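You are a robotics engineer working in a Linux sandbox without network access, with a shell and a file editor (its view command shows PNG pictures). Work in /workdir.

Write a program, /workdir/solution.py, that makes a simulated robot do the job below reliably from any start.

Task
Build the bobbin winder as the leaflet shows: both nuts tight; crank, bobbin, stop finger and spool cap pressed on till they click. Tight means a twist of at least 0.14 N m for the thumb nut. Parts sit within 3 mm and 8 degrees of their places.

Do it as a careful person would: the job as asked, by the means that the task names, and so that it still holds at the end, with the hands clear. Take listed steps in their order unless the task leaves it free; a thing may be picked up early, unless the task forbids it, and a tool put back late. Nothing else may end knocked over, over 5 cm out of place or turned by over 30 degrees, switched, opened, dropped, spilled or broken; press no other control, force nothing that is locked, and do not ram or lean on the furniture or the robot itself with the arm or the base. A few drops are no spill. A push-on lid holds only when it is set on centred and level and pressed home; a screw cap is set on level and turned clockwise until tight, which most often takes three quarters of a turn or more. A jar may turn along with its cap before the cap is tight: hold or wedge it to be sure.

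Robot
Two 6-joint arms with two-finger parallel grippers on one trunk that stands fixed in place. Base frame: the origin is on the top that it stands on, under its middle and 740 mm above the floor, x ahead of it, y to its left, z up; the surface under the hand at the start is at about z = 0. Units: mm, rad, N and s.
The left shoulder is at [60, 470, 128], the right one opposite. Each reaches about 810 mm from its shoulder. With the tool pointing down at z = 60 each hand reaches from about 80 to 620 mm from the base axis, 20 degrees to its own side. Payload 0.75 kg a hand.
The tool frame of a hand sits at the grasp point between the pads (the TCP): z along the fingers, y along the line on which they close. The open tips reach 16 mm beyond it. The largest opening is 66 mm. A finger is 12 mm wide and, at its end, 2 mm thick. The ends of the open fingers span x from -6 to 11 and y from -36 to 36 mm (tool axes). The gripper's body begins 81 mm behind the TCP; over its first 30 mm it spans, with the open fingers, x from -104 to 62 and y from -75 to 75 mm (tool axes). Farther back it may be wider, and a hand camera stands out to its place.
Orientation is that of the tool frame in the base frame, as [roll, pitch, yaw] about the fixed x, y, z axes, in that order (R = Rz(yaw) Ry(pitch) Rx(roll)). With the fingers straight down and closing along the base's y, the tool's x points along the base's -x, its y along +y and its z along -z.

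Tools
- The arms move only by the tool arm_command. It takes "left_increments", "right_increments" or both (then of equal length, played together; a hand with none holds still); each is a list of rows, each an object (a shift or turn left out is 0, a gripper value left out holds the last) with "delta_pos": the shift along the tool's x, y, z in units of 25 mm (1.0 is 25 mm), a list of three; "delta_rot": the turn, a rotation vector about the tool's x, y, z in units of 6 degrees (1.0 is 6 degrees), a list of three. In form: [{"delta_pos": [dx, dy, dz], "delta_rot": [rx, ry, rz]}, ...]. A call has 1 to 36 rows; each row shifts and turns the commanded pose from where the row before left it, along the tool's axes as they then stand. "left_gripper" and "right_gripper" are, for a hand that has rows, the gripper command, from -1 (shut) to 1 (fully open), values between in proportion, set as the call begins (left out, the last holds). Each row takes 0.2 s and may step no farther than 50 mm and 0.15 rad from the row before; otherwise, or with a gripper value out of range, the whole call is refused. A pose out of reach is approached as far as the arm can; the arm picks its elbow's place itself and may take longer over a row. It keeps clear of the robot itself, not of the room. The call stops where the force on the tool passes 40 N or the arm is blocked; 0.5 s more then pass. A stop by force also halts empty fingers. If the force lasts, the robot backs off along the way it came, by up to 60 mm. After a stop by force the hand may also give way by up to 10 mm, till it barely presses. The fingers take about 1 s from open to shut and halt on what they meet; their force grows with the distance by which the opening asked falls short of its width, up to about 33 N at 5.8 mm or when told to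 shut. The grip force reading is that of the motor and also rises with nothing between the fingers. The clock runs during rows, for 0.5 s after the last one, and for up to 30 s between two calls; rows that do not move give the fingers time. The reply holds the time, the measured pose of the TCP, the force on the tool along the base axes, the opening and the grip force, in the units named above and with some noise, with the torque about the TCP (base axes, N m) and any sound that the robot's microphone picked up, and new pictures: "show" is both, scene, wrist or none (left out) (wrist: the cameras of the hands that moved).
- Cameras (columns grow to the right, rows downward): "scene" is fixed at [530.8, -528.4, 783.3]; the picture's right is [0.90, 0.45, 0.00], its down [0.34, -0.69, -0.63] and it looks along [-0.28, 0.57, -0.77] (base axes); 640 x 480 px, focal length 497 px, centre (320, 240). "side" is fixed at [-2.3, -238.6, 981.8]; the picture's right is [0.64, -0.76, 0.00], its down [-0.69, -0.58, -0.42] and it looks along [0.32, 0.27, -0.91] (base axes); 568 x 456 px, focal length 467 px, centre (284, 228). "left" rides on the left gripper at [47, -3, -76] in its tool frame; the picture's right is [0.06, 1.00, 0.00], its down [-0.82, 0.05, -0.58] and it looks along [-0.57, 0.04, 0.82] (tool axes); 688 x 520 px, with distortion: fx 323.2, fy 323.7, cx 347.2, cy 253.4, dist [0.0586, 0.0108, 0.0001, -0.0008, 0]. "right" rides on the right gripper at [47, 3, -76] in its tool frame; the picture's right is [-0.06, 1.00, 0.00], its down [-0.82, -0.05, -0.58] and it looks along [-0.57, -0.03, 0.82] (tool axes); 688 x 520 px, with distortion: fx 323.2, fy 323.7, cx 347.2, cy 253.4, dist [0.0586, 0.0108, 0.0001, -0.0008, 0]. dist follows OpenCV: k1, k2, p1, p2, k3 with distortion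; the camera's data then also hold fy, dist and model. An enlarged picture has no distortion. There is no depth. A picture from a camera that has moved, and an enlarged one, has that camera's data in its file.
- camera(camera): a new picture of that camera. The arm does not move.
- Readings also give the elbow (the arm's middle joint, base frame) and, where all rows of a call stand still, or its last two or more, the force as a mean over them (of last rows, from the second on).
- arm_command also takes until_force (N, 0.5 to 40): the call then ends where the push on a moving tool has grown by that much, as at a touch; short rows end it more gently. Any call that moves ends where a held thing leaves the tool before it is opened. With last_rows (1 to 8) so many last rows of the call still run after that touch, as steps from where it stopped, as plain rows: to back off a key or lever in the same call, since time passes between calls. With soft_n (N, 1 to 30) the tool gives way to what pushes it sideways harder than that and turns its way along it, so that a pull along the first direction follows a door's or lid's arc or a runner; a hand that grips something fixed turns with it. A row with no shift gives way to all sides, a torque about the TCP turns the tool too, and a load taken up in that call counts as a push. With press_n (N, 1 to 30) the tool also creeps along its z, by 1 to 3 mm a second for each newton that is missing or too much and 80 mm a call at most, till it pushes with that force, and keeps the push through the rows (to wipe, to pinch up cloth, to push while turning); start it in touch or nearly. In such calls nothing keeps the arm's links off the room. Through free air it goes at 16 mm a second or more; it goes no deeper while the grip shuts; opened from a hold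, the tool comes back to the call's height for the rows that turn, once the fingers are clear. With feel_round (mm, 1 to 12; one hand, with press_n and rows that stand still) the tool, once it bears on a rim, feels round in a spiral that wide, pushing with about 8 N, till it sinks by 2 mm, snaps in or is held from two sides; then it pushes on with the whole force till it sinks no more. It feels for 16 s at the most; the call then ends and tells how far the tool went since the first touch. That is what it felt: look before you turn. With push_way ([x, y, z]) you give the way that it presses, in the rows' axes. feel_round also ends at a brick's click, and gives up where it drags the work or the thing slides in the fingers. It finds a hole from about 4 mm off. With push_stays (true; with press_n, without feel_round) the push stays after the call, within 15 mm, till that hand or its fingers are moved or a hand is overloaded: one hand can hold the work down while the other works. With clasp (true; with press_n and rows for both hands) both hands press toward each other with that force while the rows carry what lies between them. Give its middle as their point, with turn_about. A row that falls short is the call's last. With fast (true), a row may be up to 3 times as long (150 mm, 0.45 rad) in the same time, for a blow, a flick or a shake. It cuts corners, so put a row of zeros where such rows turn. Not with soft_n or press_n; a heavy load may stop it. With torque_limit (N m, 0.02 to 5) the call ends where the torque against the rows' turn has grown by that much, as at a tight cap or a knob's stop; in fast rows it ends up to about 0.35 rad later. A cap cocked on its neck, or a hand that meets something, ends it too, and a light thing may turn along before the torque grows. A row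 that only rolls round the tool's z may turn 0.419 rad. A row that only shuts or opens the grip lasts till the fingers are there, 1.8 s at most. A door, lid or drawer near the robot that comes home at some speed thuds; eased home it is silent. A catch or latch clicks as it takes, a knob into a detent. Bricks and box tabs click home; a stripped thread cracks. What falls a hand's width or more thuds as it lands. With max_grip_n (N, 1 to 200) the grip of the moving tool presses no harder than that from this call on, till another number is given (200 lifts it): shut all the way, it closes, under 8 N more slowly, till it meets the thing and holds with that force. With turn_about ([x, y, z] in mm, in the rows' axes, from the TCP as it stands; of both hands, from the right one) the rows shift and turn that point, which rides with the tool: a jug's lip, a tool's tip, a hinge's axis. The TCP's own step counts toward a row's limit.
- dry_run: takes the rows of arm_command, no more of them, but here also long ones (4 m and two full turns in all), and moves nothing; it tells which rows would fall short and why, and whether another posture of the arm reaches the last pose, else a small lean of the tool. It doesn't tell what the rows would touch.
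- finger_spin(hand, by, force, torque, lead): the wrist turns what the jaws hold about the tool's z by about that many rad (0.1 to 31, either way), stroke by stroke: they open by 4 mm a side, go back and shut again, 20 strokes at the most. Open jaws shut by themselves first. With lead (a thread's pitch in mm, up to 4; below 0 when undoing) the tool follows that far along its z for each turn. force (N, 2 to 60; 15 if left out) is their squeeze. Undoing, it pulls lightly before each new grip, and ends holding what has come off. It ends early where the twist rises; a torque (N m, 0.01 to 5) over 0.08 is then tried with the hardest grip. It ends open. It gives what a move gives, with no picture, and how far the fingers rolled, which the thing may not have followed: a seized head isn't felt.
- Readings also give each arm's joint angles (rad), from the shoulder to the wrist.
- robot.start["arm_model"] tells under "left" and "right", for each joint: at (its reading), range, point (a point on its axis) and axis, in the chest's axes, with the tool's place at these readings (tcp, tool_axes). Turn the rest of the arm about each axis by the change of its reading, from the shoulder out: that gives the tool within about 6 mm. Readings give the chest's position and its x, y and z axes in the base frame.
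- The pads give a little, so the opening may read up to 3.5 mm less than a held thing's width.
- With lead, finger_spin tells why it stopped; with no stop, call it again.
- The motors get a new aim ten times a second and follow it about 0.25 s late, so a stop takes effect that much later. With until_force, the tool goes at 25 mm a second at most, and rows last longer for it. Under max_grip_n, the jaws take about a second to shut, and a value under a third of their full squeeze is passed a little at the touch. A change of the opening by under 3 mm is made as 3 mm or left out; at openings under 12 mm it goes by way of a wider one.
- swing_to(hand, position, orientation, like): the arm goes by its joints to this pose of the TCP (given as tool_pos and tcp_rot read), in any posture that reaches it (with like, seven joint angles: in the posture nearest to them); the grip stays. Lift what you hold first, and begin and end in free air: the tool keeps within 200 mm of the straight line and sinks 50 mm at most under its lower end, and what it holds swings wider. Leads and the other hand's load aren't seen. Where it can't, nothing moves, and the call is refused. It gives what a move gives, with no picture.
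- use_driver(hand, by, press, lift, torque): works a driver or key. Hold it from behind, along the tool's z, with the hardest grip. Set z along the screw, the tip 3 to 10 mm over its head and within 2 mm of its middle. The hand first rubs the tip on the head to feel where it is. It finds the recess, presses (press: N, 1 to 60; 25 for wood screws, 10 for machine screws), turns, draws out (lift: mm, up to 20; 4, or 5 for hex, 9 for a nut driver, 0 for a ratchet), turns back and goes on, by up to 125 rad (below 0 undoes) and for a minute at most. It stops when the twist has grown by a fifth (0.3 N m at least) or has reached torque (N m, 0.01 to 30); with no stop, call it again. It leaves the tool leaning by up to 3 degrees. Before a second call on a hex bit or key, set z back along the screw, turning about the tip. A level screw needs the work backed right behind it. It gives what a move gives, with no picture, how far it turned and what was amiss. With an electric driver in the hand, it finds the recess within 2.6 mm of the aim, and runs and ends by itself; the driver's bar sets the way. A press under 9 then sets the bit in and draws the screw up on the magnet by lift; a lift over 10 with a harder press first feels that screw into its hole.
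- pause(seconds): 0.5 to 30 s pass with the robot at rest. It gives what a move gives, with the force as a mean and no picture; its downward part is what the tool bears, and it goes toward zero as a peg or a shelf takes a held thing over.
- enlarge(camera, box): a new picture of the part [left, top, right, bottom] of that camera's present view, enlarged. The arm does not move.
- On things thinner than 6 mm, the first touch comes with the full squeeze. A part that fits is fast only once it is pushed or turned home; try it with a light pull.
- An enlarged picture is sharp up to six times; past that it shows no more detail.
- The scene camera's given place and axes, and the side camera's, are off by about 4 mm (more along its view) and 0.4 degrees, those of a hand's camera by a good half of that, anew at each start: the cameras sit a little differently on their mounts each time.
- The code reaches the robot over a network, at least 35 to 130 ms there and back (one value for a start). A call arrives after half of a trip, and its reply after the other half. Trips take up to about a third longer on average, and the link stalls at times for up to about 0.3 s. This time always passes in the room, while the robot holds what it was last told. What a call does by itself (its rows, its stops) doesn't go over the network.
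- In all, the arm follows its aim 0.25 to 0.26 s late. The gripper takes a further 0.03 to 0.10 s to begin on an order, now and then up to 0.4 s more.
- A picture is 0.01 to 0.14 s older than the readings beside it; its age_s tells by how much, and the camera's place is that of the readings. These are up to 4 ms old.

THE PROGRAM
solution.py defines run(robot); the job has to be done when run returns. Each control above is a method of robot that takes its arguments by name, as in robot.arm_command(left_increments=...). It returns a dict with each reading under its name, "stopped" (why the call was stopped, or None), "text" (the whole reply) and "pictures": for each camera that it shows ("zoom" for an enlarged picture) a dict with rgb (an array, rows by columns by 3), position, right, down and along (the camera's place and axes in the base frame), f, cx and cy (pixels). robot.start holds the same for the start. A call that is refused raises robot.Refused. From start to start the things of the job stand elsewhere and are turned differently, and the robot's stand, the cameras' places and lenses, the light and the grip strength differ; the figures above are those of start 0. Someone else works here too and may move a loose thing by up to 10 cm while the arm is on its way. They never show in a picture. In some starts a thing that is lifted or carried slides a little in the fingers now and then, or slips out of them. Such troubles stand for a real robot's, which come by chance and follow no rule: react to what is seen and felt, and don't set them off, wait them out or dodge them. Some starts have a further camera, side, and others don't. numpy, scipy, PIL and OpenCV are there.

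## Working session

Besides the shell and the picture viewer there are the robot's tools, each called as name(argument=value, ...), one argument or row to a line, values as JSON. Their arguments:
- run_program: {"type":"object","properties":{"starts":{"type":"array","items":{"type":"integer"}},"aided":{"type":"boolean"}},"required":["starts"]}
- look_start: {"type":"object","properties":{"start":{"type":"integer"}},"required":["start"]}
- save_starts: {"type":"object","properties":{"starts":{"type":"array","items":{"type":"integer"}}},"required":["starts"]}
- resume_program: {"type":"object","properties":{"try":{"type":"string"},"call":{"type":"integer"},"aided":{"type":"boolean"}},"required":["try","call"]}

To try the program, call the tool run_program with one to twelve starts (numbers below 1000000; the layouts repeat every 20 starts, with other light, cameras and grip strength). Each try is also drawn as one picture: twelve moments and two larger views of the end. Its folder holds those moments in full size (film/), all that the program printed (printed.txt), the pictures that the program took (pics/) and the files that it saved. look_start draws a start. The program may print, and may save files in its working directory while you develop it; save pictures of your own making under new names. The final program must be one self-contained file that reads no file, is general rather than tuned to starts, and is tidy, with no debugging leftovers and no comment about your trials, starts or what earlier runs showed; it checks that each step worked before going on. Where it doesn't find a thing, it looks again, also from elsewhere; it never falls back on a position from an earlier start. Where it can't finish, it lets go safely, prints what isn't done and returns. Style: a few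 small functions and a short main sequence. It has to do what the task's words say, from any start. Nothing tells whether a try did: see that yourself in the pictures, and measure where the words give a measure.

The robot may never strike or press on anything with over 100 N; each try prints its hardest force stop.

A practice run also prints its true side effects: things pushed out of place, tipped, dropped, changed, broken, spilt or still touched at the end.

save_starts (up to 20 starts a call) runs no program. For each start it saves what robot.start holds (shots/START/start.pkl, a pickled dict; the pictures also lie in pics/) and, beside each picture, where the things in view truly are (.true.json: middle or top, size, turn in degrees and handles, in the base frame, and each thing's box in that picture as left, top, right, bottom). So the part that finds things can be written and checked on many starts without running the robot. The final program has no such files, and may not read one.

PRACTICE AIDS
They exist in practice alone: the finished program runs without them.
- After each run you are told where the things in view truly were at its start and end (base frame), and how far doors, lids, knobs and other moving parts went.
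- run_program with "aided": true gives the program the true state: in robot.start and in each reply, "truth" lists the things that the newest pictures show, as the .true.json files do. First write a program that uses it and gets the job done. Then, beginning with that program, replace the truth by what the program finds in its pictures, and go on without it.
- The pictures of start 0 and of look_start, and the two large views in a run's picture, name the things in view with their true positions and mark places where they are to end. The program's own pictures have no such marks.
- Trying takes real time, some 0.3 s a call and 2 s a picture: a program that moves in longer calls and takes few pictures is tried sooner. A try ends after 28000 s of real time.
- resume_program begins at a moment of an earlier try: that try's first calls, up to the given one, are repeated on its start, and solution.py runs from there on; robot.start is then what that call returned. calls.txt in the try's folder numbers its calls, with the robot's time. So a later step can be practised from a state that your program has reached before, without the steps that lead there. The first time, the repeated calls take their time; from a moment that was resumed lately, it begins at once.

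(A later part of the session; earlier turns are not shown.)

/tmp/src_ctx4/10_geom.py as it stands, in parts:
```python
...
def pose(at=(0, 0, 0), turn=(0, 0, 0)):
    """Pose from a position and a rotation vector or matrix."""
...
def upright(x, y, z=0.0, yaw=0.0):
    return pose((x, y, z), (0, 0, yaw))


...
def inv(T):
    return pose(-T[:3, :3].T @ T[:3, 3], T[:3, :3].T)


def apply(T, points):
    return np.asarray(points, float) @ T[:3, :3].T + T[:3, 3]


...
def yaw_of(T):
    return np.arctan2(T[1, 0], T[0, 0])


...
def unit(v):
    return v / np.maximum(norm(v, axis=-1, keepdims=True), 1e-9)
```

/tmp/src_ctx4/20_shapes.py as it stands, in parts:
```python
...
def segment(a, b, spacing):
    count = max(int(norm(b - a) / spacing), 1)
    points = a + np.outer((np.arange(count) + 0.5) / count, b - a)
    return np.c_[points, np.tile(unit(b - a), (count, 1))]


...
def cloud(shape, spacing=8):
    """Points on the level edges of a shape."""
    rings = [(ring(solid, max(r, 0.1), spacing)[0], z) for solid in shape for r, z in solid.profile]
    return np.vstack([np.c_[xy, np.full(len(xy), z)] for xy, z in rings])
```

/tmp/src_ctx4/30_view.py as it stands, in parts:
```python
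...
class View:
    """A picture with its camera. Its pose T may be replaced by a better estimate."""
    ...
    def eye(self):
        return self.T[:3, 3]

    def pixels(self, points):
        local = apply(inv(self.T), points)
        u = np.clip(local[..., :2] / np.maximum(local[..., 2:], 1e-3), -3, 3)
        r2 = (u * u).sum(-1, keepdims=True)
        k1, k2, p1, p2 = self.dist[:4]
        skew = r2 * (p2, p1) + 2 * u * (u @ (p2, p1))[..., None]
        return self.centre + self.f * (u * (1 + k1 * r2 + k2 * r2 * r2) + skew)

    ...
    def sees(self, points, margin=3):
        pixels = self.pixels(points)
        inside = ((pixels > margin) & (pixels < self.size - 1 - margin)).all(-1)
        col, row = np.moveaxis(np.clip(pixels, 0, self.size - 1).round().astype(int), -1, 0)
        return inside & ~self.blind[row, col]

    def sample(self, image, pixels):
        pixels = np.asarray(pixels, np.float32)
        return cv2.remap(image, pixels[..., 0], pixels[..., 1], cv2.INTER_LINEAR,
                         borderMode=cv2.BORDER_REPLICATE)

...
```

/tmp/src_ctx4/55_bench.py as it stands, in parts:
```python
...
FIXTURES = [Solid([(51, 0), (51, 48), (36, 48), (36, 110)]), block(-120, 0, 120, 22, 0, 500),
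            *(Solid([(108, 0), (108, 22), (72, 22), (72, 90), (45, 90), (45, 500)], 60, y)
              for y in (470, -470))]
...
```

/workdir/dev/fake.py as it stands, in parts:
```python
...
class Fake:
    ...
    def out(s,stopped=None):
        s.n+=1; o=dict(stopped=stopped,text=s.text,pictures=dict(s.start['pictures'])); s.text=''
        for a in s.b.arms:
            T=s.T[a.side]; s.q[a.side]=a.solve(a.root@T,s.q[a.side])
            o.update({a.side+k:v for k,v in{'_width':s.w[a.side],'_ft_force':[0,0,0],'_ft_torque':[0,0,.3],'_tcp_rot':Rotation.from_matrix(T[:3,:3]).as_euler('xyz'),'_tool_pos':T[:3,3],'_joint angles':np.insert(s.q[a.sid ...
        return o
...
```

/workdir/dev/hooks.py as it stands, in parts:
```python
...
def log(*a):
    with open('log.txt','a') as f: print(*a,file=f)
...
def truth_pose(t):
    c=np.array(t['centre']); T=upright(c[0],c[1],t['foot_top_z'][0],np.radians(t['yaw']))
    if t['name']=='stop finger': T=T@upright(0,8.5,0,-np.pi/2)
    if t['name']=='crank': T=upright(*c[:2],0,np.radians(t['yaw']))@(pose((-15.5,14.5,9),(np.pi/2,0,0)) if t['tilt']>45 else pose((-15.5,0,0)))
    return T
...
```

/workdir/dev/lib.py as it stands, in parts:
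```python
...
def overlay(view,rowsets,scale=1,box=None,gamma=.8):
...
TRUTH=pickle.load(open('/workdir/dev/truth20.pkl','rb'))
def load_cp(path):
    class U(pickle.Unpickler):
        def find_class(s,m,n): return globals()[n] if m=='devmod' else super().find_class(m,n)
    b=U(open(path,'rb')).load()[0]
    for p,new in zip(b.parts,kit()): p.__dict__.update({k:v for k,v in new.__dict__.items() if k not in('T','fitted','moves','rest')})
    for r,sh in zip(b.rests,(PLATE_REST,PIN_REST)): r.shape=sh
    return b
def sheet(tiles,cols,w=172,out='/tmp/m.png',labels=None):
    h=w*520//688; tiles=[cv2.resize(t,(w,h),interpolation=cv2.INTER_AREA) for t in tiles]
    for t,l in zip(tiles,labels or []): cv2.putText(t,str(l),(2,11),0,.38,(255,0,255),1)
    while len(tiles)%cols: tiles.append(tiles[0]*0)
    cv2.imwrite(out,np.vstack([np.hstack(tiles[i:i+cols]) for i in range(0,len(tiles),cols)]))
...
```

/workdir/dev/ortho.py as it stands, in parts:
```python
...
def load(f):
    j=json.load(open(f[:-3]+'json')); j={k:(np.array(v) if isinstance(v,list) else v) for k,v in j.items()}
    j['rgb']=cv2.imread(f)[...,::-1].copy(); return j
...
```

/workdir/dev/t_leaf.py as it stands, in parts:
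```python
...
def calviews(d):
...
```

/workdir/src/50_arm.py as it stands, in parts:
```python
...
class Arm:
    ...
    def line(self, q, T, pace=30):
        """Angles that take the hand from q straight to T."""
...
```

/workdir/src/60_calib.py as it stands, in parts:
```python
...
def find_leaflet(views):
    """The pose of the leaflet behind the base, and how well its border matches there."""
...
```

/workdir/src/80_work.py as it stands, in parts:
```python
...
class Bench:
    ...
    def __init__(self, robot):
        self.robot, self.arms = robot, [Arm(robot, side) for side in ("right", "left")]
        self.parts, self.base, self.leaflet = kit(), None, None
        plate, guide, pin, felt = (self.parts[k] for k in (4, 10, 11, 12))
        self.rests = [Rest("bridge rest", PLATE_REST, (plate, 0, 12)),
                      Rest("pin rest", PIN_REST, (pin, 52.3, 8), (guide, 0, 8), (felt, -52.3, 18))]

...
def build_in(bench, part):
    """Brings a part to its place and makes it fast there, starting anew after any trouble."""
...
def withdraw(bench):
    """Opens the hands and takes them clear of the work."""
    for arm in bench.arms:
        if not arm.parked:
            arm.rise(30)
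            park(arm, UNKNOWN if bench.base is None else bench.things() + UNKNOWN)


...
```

View /workdir/start0/pics/000_scene.png

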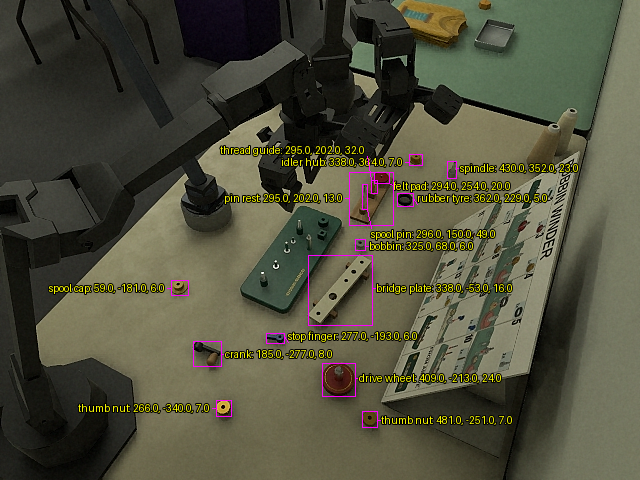

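```bash
cd /workdir; export OMP_NUM_THREADS=1; cat dev/t_leaf.py dev/guard.py dev/t_find.py; ls runs/029_start20 runs/030_start30; python3 - <<'E'
import pickle
T=pickle.load(open('dev/truth20.pkl','rb'))
for t in T[10]: print({k:v for k,v in t.items() if k not in('box',)})
E
```

```text
exec(open('dev/lib.py').read())
import json
def calviews(d):
    b=load_cp(d+'/cp_cal.pkl'); S=pickle.load(open(d+'/sights.pkl','rb')); out=[]
    for a in b.arms:
        pics=[]
        for f in sorted(_g.glob(d+f'/pics/0[0-4]?_{a.side}.png')):
            j=json.load(open(f[:-3]+'json')); j['rgb']=cv2.imread(f)[...,::-1]; pics.append(j)
        for side,read,seen,*_ in S:
            if side==a.side:
                c=(inv(a.root)@a.chain(read)[0]@a.given_mount)[:3,3]; j=min(pics,key=lambda j:norm(c-j['position']))
                a.width=66; v=a.view(j); v.T=seen; out.append(v)
    return out
def sheet_rows(L,s,H=266):
    c=[np.array(p,float) for p in((s*H,-L,H),(0,-L,0),(0,L,0),(s*H,L,H))]
    return np.vstack([segment(a,b,6) for a,b in zip(c,c[1:])])
if __name__=='__main__':
  for s in(30,34,38):
    V=calviews(f'runs/030_start{s}')
    def score(p):
        rows=moved(upright(p[0],p[1],0,p[2]),sheet_rows(p[3],p[4])); t=0
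        for v in V:
            r=rows[v.sees(rows[:,:3])]
            if len(r)>3: t+=v.search(r,np.zeros((1,3)),3)[0]*len(r)
        return t
    p=np.array([{30:262,34:247,38:268}[s],{30:55,34:19,38:30}[s],{30:.03,34:-.01,38:.04}[s],220,.38])
    for it in range(3):
        for k,r in((0,6),(2,.02),((1,3),15),((1,-3),15),(4,.1)):
            e=np.zeros(5)
            if isinstance(k,tuple): e[1]=.5; e[3]=.5*np.sign(k[1])
            else: e[k]=1
            p=max((p+e*x for x in np.linspace(-r,r,21)/(1+it)),key=score)
    print(s,p*[1,1,57.3,1,1],score(p))
  rows=moved(upright(p[0],p[1],0,p[2]),sheet_rows(p[3],p[4]))
  sheet([overlay(v,[rows[v.sees(rows[:,:3])]]) for v in V[:3]+V[7:10]],3,460)

_run=run
def run(robot):
    try: _run(robot)
    except Exception:
        import traceback; log('CRASH',traceback.format_exc())
exec(open('dev/t_leaf.py').read().split('if __name')[0])
LOG=[]
def log(*a): LOG.append(' '.join(map(str,a)))
for d in sys.argv[1:]:
    b=load_cp(d+'/cp_cal.pkl'); s=int(d.split('start')[1]); tr=TRUTH[s%20]; t0=time.time(); V=calviews(d)
    b.leaflet=b.base@find_leaflet(V[:7])[0]; del V
    n=0; views=0; LOG.clear(); t0=time.time()
    class A:
        side='x'
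        def look(s): return group[0]
        def zoom(s,v,p):
            global n; n+=1; p=p.reshape(-1,4,3).mean(1)
            ok=[z for z in group[1:] if z.sees(p,0).mean()>.9*v.sees(p,0).mean()]
            return max(ok+[v],key=lambda z:z.f[0])
    group=[]
    import itertools
    for tag,name,v,T,k in itertools.chain(recs(d+'/rec.pkl'),[('survey',0,0,0,0)]):
        if tag=='survey':
            if group: search(b,A()); views+=1
            group=[]
        if not suspects(b): break
        group.append(v)
    err={}
    for p in b.parts:
        if p.T is not None:
            c=apply(p.T,p.points); c=(c.min(0)+c.max(0))/2; err[p.name]=round(min(norm(np.subtract(t['centre'][:2],c[:2])) for t in tr if t['name']==p.name))
    print(s,'views',views,'zooms',n,'%.0fs'%(time.time()-t0),'missing',{x.thing.name for x in suspects(b)},'far',{k:v for k,v in err.items() if v>7},'weak',[l.split('[')[0][8:] for l in LOG if float(l.split('[')[0].split()[-1])<.57],flush=True)
    pickle.dump([p.T for p in b.parts],open(d+'/found.pkl','wb'))
runs/029_start20:
calls.txt
cp_cal.pkl
film
film.png
log.txt
pics
printed.txt
rec.pkl
sights.pkl
solution.py

runs/030_start30:
calls.txt
cp_cal.pkl
cp_found.pkl
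film
film.png
found.pkl
log.txt
pics
printed.txt
rec.pkl
sights.pkl
solution.py
{'name': 'drive wheel', 'centre': [138.0, -222.0, 24.0], 'size': [54.0, 54.0, 48.0], 'yaw': 34.0, 'tilt': 0, 'foot_top_z': [0.0, 48.0]}
{'name': 'idler hub', 'centre': [253.0, 251.0, 7.0], 'size': [29.0, 29.0, 14.0], 'yaw': 134.0, 'tilt': 0, 'foot_top_z': [0.0, 14.0]}
{'name': 'rubber tyre', 'centre': [352.0, 408.0, 5.0], 'size': [32.0, 32.0, 9.0], 'yaw': 61.0, 'tilt': 0, 'foot_top_z': [0.0, 9.0]}
{'name': 'spindle', 'centre': [332.0, 333.0, 23.0], 'size': [18.0, 18.0, 45.0], 'yaw': -73.0, 'tilt': 0, 'foot_top_z': [0.0, 45.0]}
{'name': 'bridge plate', 'centre': [393.0, 38.0, 16.0], 'size': [170.0, 28.0, 8.0], 'yaw': -120.0, 'tilt': 0, 'foot_top_z': [12.0, 20.0]}
{'name': 'spool pin', 'centre': [423.0, 236.0, 49.0], 'size': [6.0, 6.0, 82.0], 'yaw': -80.0, 'tilt': 0, 'foot_top_z': [8.0, 90.0]}
{'name': 'felt pad', 'centre': [406.0, 339.0, 20.0], 'size': [34.0, 34.0, 4.0], 'yaw': -80.0, 'tilt': 0, 'foot_top_z': [18.0, 22.0]}
{'name': 'thread spool', 'centre': [103.0, 247.0, 26.0], 'size': [30.0, 30.0, 52.0], 'yaw': -2.0, 'tilt': 0, 'foot_top_z': [0.0, 52.0]}
{'name': 'thread guide', 'centre': [414.0, 288.0, 32.0], 'size': [6.0, 14.0, 48.0], 'yaw': -80.0, 'tilt': 0, 'foot_top_z': [8.0, 56.0]}
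{'name': 'thumb nut', 'centre': [273.0, -317.0, 7.0], 'size': [22.0, 22.0, 13.0], 'yaw': -127.0, 'tilt': 0, 'foot_top_z': [0.0, 13.0]}
{'name': 'thumb nut', 'centre': [293.0, -208.0, 7.0], 'size': [22.0, 22.0, 13.0], 'yaw': 41.0, 'tilt': 0, 'foot_top_z': [0.0, 13.0]}
{'name': 'crank', 'centre': [363.0, -311.0, 8.0], 'size': [49.0, 18.0, 29.0], 'yaw': 177.0, 'tilt': 87, 'foot_top_z': [-3.0, 20.0]}
{'name': 'bobbin', 'centre': [184.0, 231.0, 6.0], 'size': [21.0, 21.0, 12.0], 'yaw': 57.0, 'tilt': 0, 'foot_top_z': [0.0, 12.0]}
{'name': 'stop finger', 'centre': [143.0, -123.0, 6.0], 'size': [14.0, 31.0, 11.0], 'yaw': 105.0, 'tilt': 0, 'foot_top_z': [0.0, 11.0]}
{'name': 'spool cap', 'centre': [387.0, -85.0, 6.0], 'size': [32.0, 32.0, 12.0], 'yaw': 35.0, 'tilt': 0, 'foot_top_z': [0.0, 12.0]}
{'name': 'bridge rest', 'centre': [393.0, 39.0, 6.0], 'size': [122.0, 50.0, 12.0], 'yaw': -120.0, 'tilt': 0, 'foot_top_z': [0.0, 12.0]}
```

```bash
cd /workdir; export OMP_NUM_THREADS=1; cat > dev/layouts.py <<'E'
exec(open('dev/t_leaf.py').read().split('if __name')[0])
L={}
for s in range(20,40):
    d=f'runs/0{29 if s<30 else 30}_start{s}'
    try:
        b=load_cp(d+'/cp_cal.pkl')
        for a in b.arms:
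            if not hasattr(a,'root'): a.root=np.eye(4)
        lf,sc=find_leaflet(calviews(d)[:7])
        L[s%20]=(b.base,b.base@lf); print(s,b.base[:2,3],'%.0f'%(yaw_of(b.base)*57.3),lf[:2,3],'%.2f'%sc,[t['name'] for t in TRUTH[s%20]].count('pin rest'),len(TRUTH[s%20]),flush=True)
    except Exception as e: print(s,repr(e))
pickle.dump(L,open('dev/layouts.pkl','wb'))
E
python3 -W ignore dev/layouts.py
```

```text
20 AttributeError("'Arm' object has no attribute 'root'")
21 AttributeError("'Arm' object has no attribute 'root'")
22 AttributeError("'Arm' object has no attribute 'root'")
23 AttributeError("'Arm' object has no attribute 'root'")
24 AttributeError("'Arm' object has no attribute 'root'")
25 AttributeError("'Arm' object has no attribute 'root'")
26 AttributeError("'Arm' object has no attribute 'root'")
27 AttributeError("'Arm' object has no attribute 'root'")
28 AttributeError("'Arm' object has no attribute 'root'")
29 AttributeError("'Arm' object has no attribute 'root'")
30 [270.05  31.39] 0 [266.  63.] 0.81 0 16
31 [218.02  31.01] -0 [251. -15.] 0.79 1 16
32 [271.93 -69.69] 0 [275. -18.] 0.75 0 16
33 [217.71 -18.98] -0 [266.  -3.] 0.88 1 16
34 [167.32  30.15] -0 [248.  18.] 0.82 1 16
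35 [222.96 -17.04] -0 [257. -36.] 0.83 0 16
36 [213.96  80.9 ] -0 [266.   0.] 0.78 0 16
37 [220.    80.95] 0 [266.  -3.] 0.84 0 16
38 [222.04 -21.8 ] -1 [269.  18.] 0.83 0 16
39 [269.9   27.43] -0 [263.  -6.] 0.78 0 16
```

```bash
cd /workdir; export OMP_NUM_THREADS=1; sed -i 's/    b=load_cp(d+.\/cp_cal.pkl.); S=/    Arm.root=np.eye(4); b=load_cp(d+"\/cp_cal.pkl"); S=/' dev/t_leaf.py; python3 -W ignore dev/layouts.py; python3 - <<'E'
import pickle
T=pickle.load(open('dev/truth20.pkl','rb'))
for k in range(20): print(k,[t['name'] for t in T[k] if 'rest' in t['name'] or 'base' in t['name']],[ (t['centre'],t['yaw'],t['tilt']) for t in T[k] if t['name']=='crank'])
E
```

```text
20 [220.24 -17.32] 0 [272.   9.] 0.78 1 16
21 [266.37  30.73] 0 [272.  -9.] 0.77 0 16
22 [ 231.26 -119.43] 1 [266.  -3.] 0.77 1 16
23 [271.66 -68.01] -0 [266.  -3.] 0.82 1 16
24 [175.8   30.49] -0 [260. -18.] 0.81 0 16
25 [269.33 -68.07] 0 [266.  30.] 0.80 0 16
26 [171.2  -18.05] 0 [266.   9.] 0.80 1 16
27 [274.9   33.39] -0 [251.  57.] 0.74 0 16
28 [124.99 -66.84] 0 [269.   3.] 0.76 0 16
29 [218.62 -71.86] -0 [269.  -6.] 0.80 1 16
30 [270.05  31.39] 0 [266.  63.] 0.81 0 16
31 [218.02  31.01] -0 [251. -15.] 0.79 1 16
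32 [271.93 -69.69] 0 [275. -18.] 0.75 0 16
33 [217.71 -18.98] -0 [266.  -3.] 0.88 1 16
34 [167.32  30.15] -0 [248.  18.] 0.82 1 16
35 [222.96 -17.04] -0 [257. -36.] 0.83 0 16
36 [213.96  80.9 ] -0 [266.   0.] 0.78 0 16
37 [220.    80.95] 0 [266.  -3.] 0.84 0 16
38 [222.04 -21.8 ] -1 [269.  18.] 0.83 0 16
39 [269.9   27.43] -0 [263.  -6.] 0.78 0 16
0 ['pin rest'] [([185.0, -277.0, 8.0], 6.0, 87)]
1 ['bridge rest'] [([459.0, -54.0, 8.0], -8.0, 87)]
2 ['pin rest'] [([329.0, -433.0, 8.0], -150.0, 87)]
3 ['pin rest'] [([92.0, -240.0, 8.0], -53.0, 87)]
4 ['bridge rest'] [([305.0, -91.0, 8.0], -33.0, 87)]
5 ['winder base'] [([414.0, -374.0, 8.0], 126.0, 87)]
6 ['pin rest'] [([348.0, -355.0, 8.0], -112.0, 87)]
7 ['winder base'] [([216.0, -213.0, 8.0], -85.0, 87)]
8 ['bridge rest'] [([396.0, -403.0, 8.0], 165.0, 87)]
9 ['pin rest'] [([361.0, -232.0, 8.0], -173.0, 87)]
10 ['bridge rest'] [([363.0, -311.0, 8.0], 177.0, 87)]
11 ['pin rest'] [([403.0, -162.0, 8.0], -131.0, 87)]
12 ['winder base'] [([248.0, -251.0, 8.0], -4.0, 87)]
13 ['pin rest'] [([475.0, -297.0, 8.0], 18.0, 87)]
14 ['pin rest'] [([-28.0, -252.0, 8.0], 136.0, 87)]
15 ['bridge rest'] [([293.0, -342.0, 8.0], -68.0, 87)]
16 ['bridge rest'] [([440.0, -12.0, 8.0], 53.0, 87)]
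17 ['bridge rest'] [([410.0, -10.0, 8.0], 132.0, 87)]
18 ['bridge rest'] [([155.0, -222.0, 8.0], 125.0, 87)]
19 ['winder base'] [([267.0, -263.0, 8.0], 21.0, 87)]
```

```bash
cd /workdir; export OMP_NUM_THREADS=1; python3 - <<'E'
s=open('dev/fake.py').read()
i=s.index('def log(*a):')
s=s[:i]+'''def log(*a):
    if a[0] in('TROUBLE',) or a[0]=='PLAN' and (not isinstance(a[4],str) or not a[5].endswith(('lean 0','lean -0'))): print('   ',*a)
exec('def truth_pose'+open('dev/hooks.py').read().split('def truth_pose')[1].split('JL=')[0])
LAY=pickle.load(open('dev/layouts.pkl','rb'))
def layout(k):
    b=load_cp('runs/030_start3%d/cp_cal.pkl'%(k%10)); b.robot=Fake(b); b.base,b.leaflet=LAY[k]; tr=list(TRUTH[k])
    for p in b.parts:
        t=next(t for t in tr if t['name']==p.name); tr.remove(t); p.T=truth_pose(t); p.arm=p.held=p.last=None
    g,pin=b.parts[10],b.parts[11]; d=pin.T[:3,3]-g.T[:3,3]; g.T=upright(*g.T[:3,3],np.arctan2(d[1],d[0]))
    b.rests[0].T=b.parts[4].T@pose((0,0,-12)); b.rests[1].T=g.T@pose((0,0,-8))
    for a in b.arms: a.robot=b.robot; a.aim=a.read
    return b
if __name__=='__main__':
  for k in map(int,sys.argv[1:]):
    b=layout(k); t=time.time(); print('layout',k,b.base[:2,3])
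    try:
        for p in b.parts: build_in(b,p)
    except Failure as e: print('FAIL',e)
    try: withdraw(b)
    except Trouble as e: print('WITHDRAW',e)
    print('  calls',b.robot.n,'clock %.0f'%b.robot.clock,'cpu %.0f'%(time.time()-t),flush=True)
'''
open('dev/fake.py','w').write(s)
E
(python3 -W ignore dev/fake.py 0 1 2 3 4 5 6 7 8 9 > /tmp/f1.txt 2>&1 &  python3 -W ignore dev/fake.py 10 11 12 13 14 15 16 17 18 19 > /tmp/f2.txt 2>&1; wait); cat /tmp/f1.txt /tmp/f2.txt | grep -v '^[a-z ]*: ' | uniq -f 3 | cut -c1-150
```

```text
layout 0 [220.24 -17.32]
    PLAN crank right 254 [ 160. -240.    0.] yaw 96 0 lean 43
    PLAN spool cap right 430 seated yaw 95 75 lean 9
  calls 466 clock 597 cpu 20
layout 1 [266.37  30.73]
    PLAN thumb nut right 167 [180.  80.   0.] yaw 46 45 lean -0
    PLAN bobbin right 245 seated yaw 254 270 lean 9
    PLAN crank right 278 [380. -80.   0.] yaw 82 300 lean 43
    PLAN spool cap right 452 [160.  20.   0.] yaw 34 75 lean -0
  calls 511 clock 666 cpu 26
layout 2 [ 231.26 -119.43]
    PLAN spindle left 66 [140. -80.   0.] yaw 306 285 lean -0
    PLAN bobbin left 241 seated yaw 294 285 lean 9
    PLAN crank right 274 [ 320. -360.    0.] yaw 300 30 lean 43
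  calls 486 clock 607 cpu 21
layout 3 [271.66 -68.01]
    PLAN crank right 255 [ 100. -220.    9.] yaw 37 337 lean 90
    PLAN crank right 276 [ 120. -220.    0.] yaw 337 180 lean 43
  calls 486 clock 623 cpu 21
layout 4 [175.8   30.49]
    PLAN thumb nut right 112 [ 140. -220.    0.] yaw 45 75 lean 9
    PLAN crank right 274 [ 240. -160.    9.] yaw 57 177 lean 90
    PLAN crank right 297 [ 220. -160.    0.] yaw 177 60 lean 43
    PLAN spool cap right 471 seated yaw 296 270 lean 17
    TROUBLE 475 no way there (array([ 300.03, -380.08,  170.  ]), 33.2)
    PLAN spool cap right 478 seated yaw 296 270 lean 17
    TROUBLE 480 no way there (array([ 300.02, -380.06,  210.  ]), 33.2)
    PLAN spool cap right 483 seated yaw 296 270 lean 17
    TROUBLE 485 no way there (array([ 300.02, -380.05,  250.  ]), 33.2)
    PLAN spool cap right 488 seated yaw 296 270 lean 17
    TROUBLE 490 no way there (array([ 300.01, -380.03,  290.  ]), 33.2)
    PLAN spool cap right 493 seated yaw 296 270 lean 17
    TROUBLE 495 no way there (array([ 300.01, -380.02,  330.  ]), 33.2)
    PLAN spool cap right 498 seated yaw 296 270 lean 17
    TROUBLE 500 no way there (array([ 300.  , -380.01,  370.  ]), 33.2)
    PLAN spool cap right 503 seated yaw 296 270 lean 17
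    TROUBLE 505 no way there (array([ 300., -380.,  410.]), 33.2)
    PLAN spool cap right 508 seated yaw 296 270 lean 17
    TROUBLE 510 no way there (array([ 299.99, -380.  ,  449.98]), 33.2)
    PLAN spool cap right 513 seated yaw 296 270 lean 17
    TROUBLE 515 no way there (array([ 299.99, -380.  ,  455.7 ]), 33.2)
    PLAN spool cap right 518 seated yaw 296 270 lean 17
    TROUBLE 520 no way there (array([ 299.99, -380.  ,  455.7 ]), 33.2)
    PLAN spool cap right 523 seated yaw 296 270 lean 17
    TROUBLE 525 no way there (array([ 299.99, -380.  ,  455.7 ]), 33.2)
    PLAN spool cap right 528 seated yaw 296 270 lean 17
    TROUBLE 530 no way there (array([ 299.99, -380.  ,  455.7 ]), 33.2)
FAIL the spool cap could not be fitted
  calls 533 clock 643 cpu 27
layout 5 [269.33 -68.07]
    PLAN crank right 253 [ 320. -320.    0.] yaw 216 30 lean 43
  calls 465 clock 585 cpu 18
layout 6 [171.2  -18.05]
    PLAN spindle left 68 [340.  20.   0.] yaw 267 345 lean -0
    PLAN crank right 274 [ 320. -340.    0.] yaw 338 0 lean 43
  calls 484 clock 601 cpu 19
layout 7 [274.9   33.39]
    PLAN thumb nut right 167 [180.  60.   0.] yaw 37 90 lean -0
    PLAN crank right 276 [ 220. -200.    0.] yaw 5 0 lean 43
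    PLAN stop finger right 330 seated yaw 113 0 lean 9
    PLAN spool cap left 452 seated yaw 308 300 lean 17
  calls 486 clock 632 cpu 23
layout 8 [124.99 -66.84]
    TROUBLE 26 no way there (array([299.83, 379.08, 167.68]), 36.0)
    TROUBLE 31 no way there (array([299.8 , 379.02, 207.68]), 36.0)
    TROUBLE 36 no way there (array([299.78, 378.95, 247.68]), 36.0)
    TROUBLE 41 no way there (array([299.75, 378.89, 287.68]), 36.0)
    TROUBLE 46 no way there (array([299.73, 378.83, 327.68]), 36.0)
    TROUBLE 51 no way there (array([299.71, 378.77, 367.68]), 36.0)
    TROUBLE 56 no way there (array([299.69, 378.72, 407.68]), 36.0)
    TROUBLE 61 no way there (array([299.67, 378.67, 447.67]), 36.0)
    TROUBLE 66 no way there (array([299.66, 378.66, 459.1 ]), 36.0)
FAIL the idler hub could not be fitted
  calls 84 clock 81 cpu 9
layout 9 [218.62 -71.86]
    PLAN drive wheel right 0 seated yaw 67 75 lean 9
    PLAN spindle left 68 [300. -60.   0.] yaw 309 30 lean -0
    PLAN spindle right 89 seated yaw 30 90 lean 17
    PLAN crank right 274 [ 320. -240.    0.] yaw 277 0 lean 43
  calls 486 clock 612 cpu 20
layout 10 [270.05  31.39]
    PLAN thumb nut right 167 [180.  60.   0.] yaw 41 90 lean -0
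    PLAN crank right 276 [ 340. -300.    0.] yaw 267 30 lean 43
    PLAN spool cap left 452 seated yaw 305 300 lean 17
  calls 486 clock 635 cpu 24
layout 11 [218.02  31.01]
    PLAN crank right 253 [ 320. -140.    0.] yaw 319 90 lean 43
    PLAN spool cap left 429 seated yaw 280 300 lean 17
  calls 463 clock 586 cpu 19
layout 12 [271.93 -69.69]
    PLAN crank right 253 [ 220. -260.    0.] yaw 86 0 lean 43
  calls 466 clock 588 cpu 18
layout 13 [217.71 -18.98]
    PLAN idler hub right 22 seated yaw 218 270 lean 9
    PLAN crank right 254 [ 300. -220.    0.] yaw 108 60 lean 43
    PLAN spool cap right 430 seated yaw 52 75 lean 9
  calls 466 clock 598 cpu 23
layout 14 [167.32  30.15]
    PLAN crank right 253 [  60. -200.    0.] yaw 226 0 lean 43
FAIL the stop finger is out of reach
  calls 310 clock 407 cpu 12
layout 15 [222.96 -17.04]
    PLAN idler hub left 22 seated yaw 120 270 lean 17
    PLAN crank right 254 [ 280. -300.    9.] yaw 22 142 lean 90
    PLAN crank right 277 [ 260. -280.    0.] yaw 142 30 lean 43
    TROUBLE 431 no way there (array([240.95,  78.05, 105.8 ]), 44.0)
    TROUBLE 436 no way there (array([240.81,  77.98, 145.8 ]), 44.0)
    TROUBLE 441 no way there (array([240.68,  77.92, 185.8 ]), 44.0)
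    TROUBLE 446 no way there (array([240.56,  77.86, 225.8 ]), 44.0)
    TROUBLE 451 no way there (array([240.45,  77.81, 265.8 ]), 44.0)
    TROUBLE 456 no way there (array([240.37,  77.77, 305.8 ]), 44.0)
    TROUBLE 461 no way there (array([239.43,  79.81, 337.87]), 44.0)
    TROUBLE 466 no way there (array([231.6 ,  97.52, 356.97]), 44.0)
FAIL the thread spool could not be fitted
  calls 492 clock 605 cpu 29
layout 16 [213.96  80.9 ]
    PLAN thumb nut right 167 [120. 100.   0.] yaw 54 90 lean -0
    PLAN crank left 276 [360. 180.   9.] yaw 143 83 lean 109
    PLAN crank right 298 [400. 180.   0.] yaw 83 270 lean 43
    PLAN stop finger left 354 seated yaw 128 0 lean 9
    PLAN spool cap right 474 [360.  40.   0.] yaw 57 285 lean -0
  calls 533 clock 715 cpu 25
layout 17 [220.    80.95]
    PLAN thumb nut right 167 [120. 100.   0.] yaw 53 90 lean -0
    PLAN crank left 276 [100. 200.   9.] yaw 222 12 lean 90
    PLAN crank left 297 [100. 200.   0.] yaw 12 210 lean 43
    PLAN stop finger right 349 [120.  80.   0.] yaw 209 90 lean 26
    TROUBLE 353 no way there (array([ 300., -380.,  170.]), 28.0)
    PLAN stop finger right 356 [120.  80.   0.] yaw 209 90 lean 26
    TROUBLE 358 no way there (array([ 300.01, -380.01,  210.  ]), 28.0)
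    PLAN stop finger right 361 [120.  80.   0.] yaw 209 90 lean 26
    TROUBLE 363 no way there (array([ 300.01, -380.03,  250.  ]), 28.0)
    PLAN stop finger right 366 [120.  80.   0.] yaw 209 90 lean 26
    TROUBLE 368 no way there (array([ 300.02, -380.04,  290.  ]), 28.0)
    PLAN stop finger right 371 [120.  80.   0.] yaw 209 90 lean 26
    TROUBLE 373 no way there (array([ 300.02, -380.05,  330.  ]), 28.0)
    PLAN stop finger right 376 [120.  80.   0.] yaw 209 90 lean 26
    TROUBLE 378 no way there (array([ 300.02, -380.07,  370.  ]), 28.0)
    PLAN stop finger right 381 [120.  80.   0.] yaw 209 90 lean 26
    TROUBLE 383 no way there (array([ 300.03, -380.08,  410.  ]), 28.0)
    PLAN stop finger right 386 [120.  80.   0.] yaw 209 90 lean 26
    TROUBLE 388 no way there (array([ 300.03, -380.09,  449.98]), 28.0)
    PLAN stop finger right 391 [120.  80.   0.] yaw 209 90 lean 26
    TROUBLE 393 no way there (array([ 297.09, -381.19,  460.46]), 28.0)
    PLAN stop finger right 396 [120.  80.   0.] yaw 209 90 lean 26
    TROUBLE 398 no way there (array([ 283.54, -386.2 ,  467.32]), 28.0)
    PLAN stop finger right 401 [120.  80.   0.] yaw 209 90 lean 26
    TROUBLE 403 no way there (array([ 283.54, -386.2 ,  467.32]), 28.0)
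    PLAN stop finger right 406 [120.  80.   0.] yaw 209 90 lean 26
    TROUBLE 408 no way there (array([ 283.54, -386.2 ,  467.32]), 28.0)
FAIL the stop finger could not be fitted
  calls 411 clock 518 cpu 24
layout 18 [222.04 -21.8 ]
    PLAN spindle left 68 [300. 220.   0.] yaw 319 300 lean -0
    PLAN spindle left 89 seated yaw 315 270 lean 9
    PLAN crank right 275 [ 160. -240.    9.] yaw 35 125 lean 90
    PLAN crank right 298 [ 160. -240.    0.] yaw 305 0 lean 43
    PLAN spool cap right 472 seated yaw 20 75 lean 9
  calls 508 clock 653 cpu 22
layout 19 [269.9   27.43]
    PLAN thumb nut right 112 [ 360. -100.    0.] yaw 205 45 lean 17
    PLAN crank right 277 [ 240. -240.    0.] yaw 111 30 lean 43
    PLAN spool cap right 453 [180.  80.   0.] yaw 16 90 lean -0
  calls 512 clock 672 cpu 22
```

```bash
cd /workdir; cat > /tmp/a.py <<'E'
exec(open('dev/lib.py').read())
tiles=[]
for s in (14,8):
    st=pickle.load(open(f'shots/{s}/start.pkl','rb'))
    for c in ('scene','side'):
        if c not in st['pictures']: continue
        v=View(st['pictures'][c])
        rows=np.vstack([np.c_[cloud(FIXTURES[:2],5),np.zeros((len(cloud(FIXTURES[:2],5)),3))],segment(np.array([0,0,0.]),np.array([0,0,500.]),10)])
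        im=overlay(v,[rows],gamma=.55); tiles.append(im); print(s,c,v.eye)
sheet(tiles,2,640)
E
python3 /tmp/a.py; ls shots
```

```text
14 scene [-306.6 -468.1  683.5]
14 side [ 368.2 1108.7  651.2]
8 scene [-278.   398.6  940.5]
8 side [-714.9  830.9  698.8]
0
1
10
11
12
13
14
15
16
17
18
19
2
3
4
5
6
7
8
9
```

View /tmp/m.png

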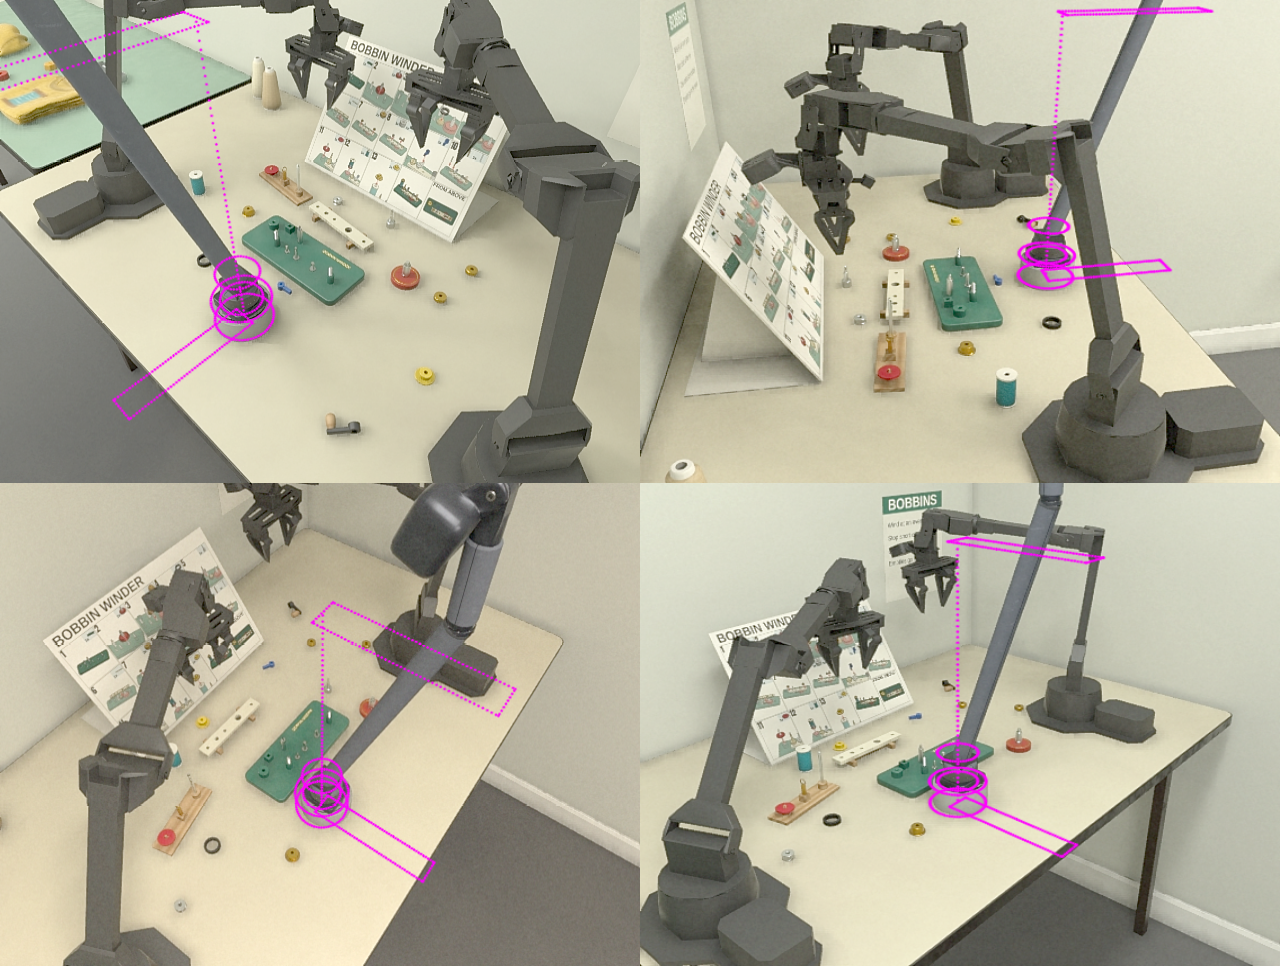

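```bash
cd /workdir; cat > /tmp/a.py <<'E'
exec(open('dev/lib.py').read())
tiles=[]
for s in range(20):
    st=pickle.load(open(f'shots/{s}/start.pkl','rb'))
    for c in ('scene','side'):
        if c not in st['pictures']: continue
        v=View(st['pictures'][c]); e=unit(v.eye[:2]); 
        if abs(e[0])>.4 and abs(e[1])>.35: continue
        ax=0 if abs(e[0])<.4 else 1
        u,z=np.meshgrid(np.arange(-160,100,.5),np.arange(400,-10,-.5))
        P=np.stack([u,0*u,z],-1) if ax==0 else np.stack([-.33*np.maximum(z-70,0),u+30,z],-1)
        im=v.sample(v.rgb,v.pixels(P)); im=(255*np.clip(im/190,0,1)**.5).astype(np.uint8)[...,::-1].copy()
        for k in range(-150,100,50): cv2.line(im,(int((k+160-30*ax)*2),0),(int((k+160-30*ax)*2),820),(0,0,255) if k==0 else (255,0,255),1)
        for k in range(0,400,50): cv2.line(im,(0,(400-k)*2),(520,(400-k)*2),(255,0,255),1)
        cv2.putText(im,f'{s} {c} {"xy"[ax]} {v.eye.round()}',(0,20),0,.7,(0,0,255),2)
        if v.sees(np.array([[0,0,100.],[-60,0,300]])).all(): tiles.append((abs(e[ax]),ax,cv2.resize(im,None,fx=.6,fy=.6,interpolation=cv2.INTER_AREA)))
a=sorted([t for t in tiles if t[1]==0],key=lambda t:t[0])[:3]+sorted([t for t in tiles if t[1]==1],key=lambda t:t[0])[:2]
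cv2.imwrite('/tmp/m.png',np.hstack([t[2] for t in a]))
E
python3 /tmp/a.py
```

```text
(no output)
```

View /tmp/m.png

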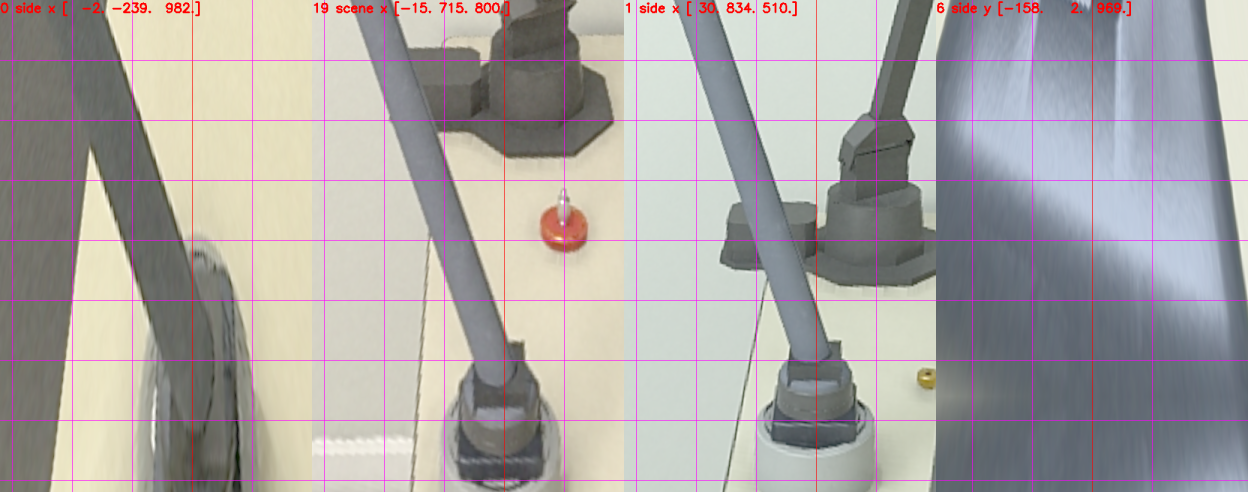

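```bash
cd /workdir; cat > /tmp/a.py <<'E'
exec(open('dev/lib.py').read())
C=[]
for s in range(20):
    st=pickle.load(open(f'shots/{s}/start.pkl','rb'))
    for c in ('scene','side'):
        if c not in st['pictures']: continue
        v=View(st['pictures'][c])
        for side in('left','right'):
            H=pose(st[side+'_tool_pos'],Rotation.from_euler('xyz',st[side+'_tcp_rot']).as_matrix())
            e=apply(inv(H),v.eye)-(0,0,-100); d=norm(e); e=unit(e)
            for ax in(0,1):
                if not v.sees(apply(H,[(0,0,16),(0,0,-200),(-120,0,-100),(120,0,-100),(0,90,-100),(0,-90,-100)])).all(): continue
                q=abs(e[1-ax])
                u,z=np.meshgrid(np.arange(-130,130,.5),np.arange(-220,30,.5))
                P=np.stack([u,0*u,z],-1) if ax==0 else np.stack([0*u,u,z],-1)
                im=v.sample(v.rgb,v.pixels(apply(H,P))); im=(255*np.clip(im/190,0,1)**.5).astype(np.uint8)[...,::-1].copy()
                for k in range(-100,101,50): cv2.line(im,((k+130)*2,0),((k+130)*2,820),(0,0,255) if k==0 else (255,0,255),1)
                for k in range(-200,1,50): cv2.line(im,(0,(k+220)*2),(520,(k+220)*2),(255,0,255),1)
                cv2.putText(im,f'{s} {c} {"xy"[ax]} {e.round(2)} {d:.0f}',(0,20),0,.6,(0,0,255),2)
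                C.append((-q+d/v.f[0]*.05,ax,cv2.resize(im,None,fx=.7,fy=.7,interpolation=cv2.INTER_AREA)))
cv2.imwrite('/tmp/m.png',np.vstack([np.hstack([t[2] for t in sorted([t for t in C if t[1]==ax],key=lambda t:t[0])[:4]]) for ax in(0,1)]))
E
python3 /tmp/a.py
```

```text
(no output)
```

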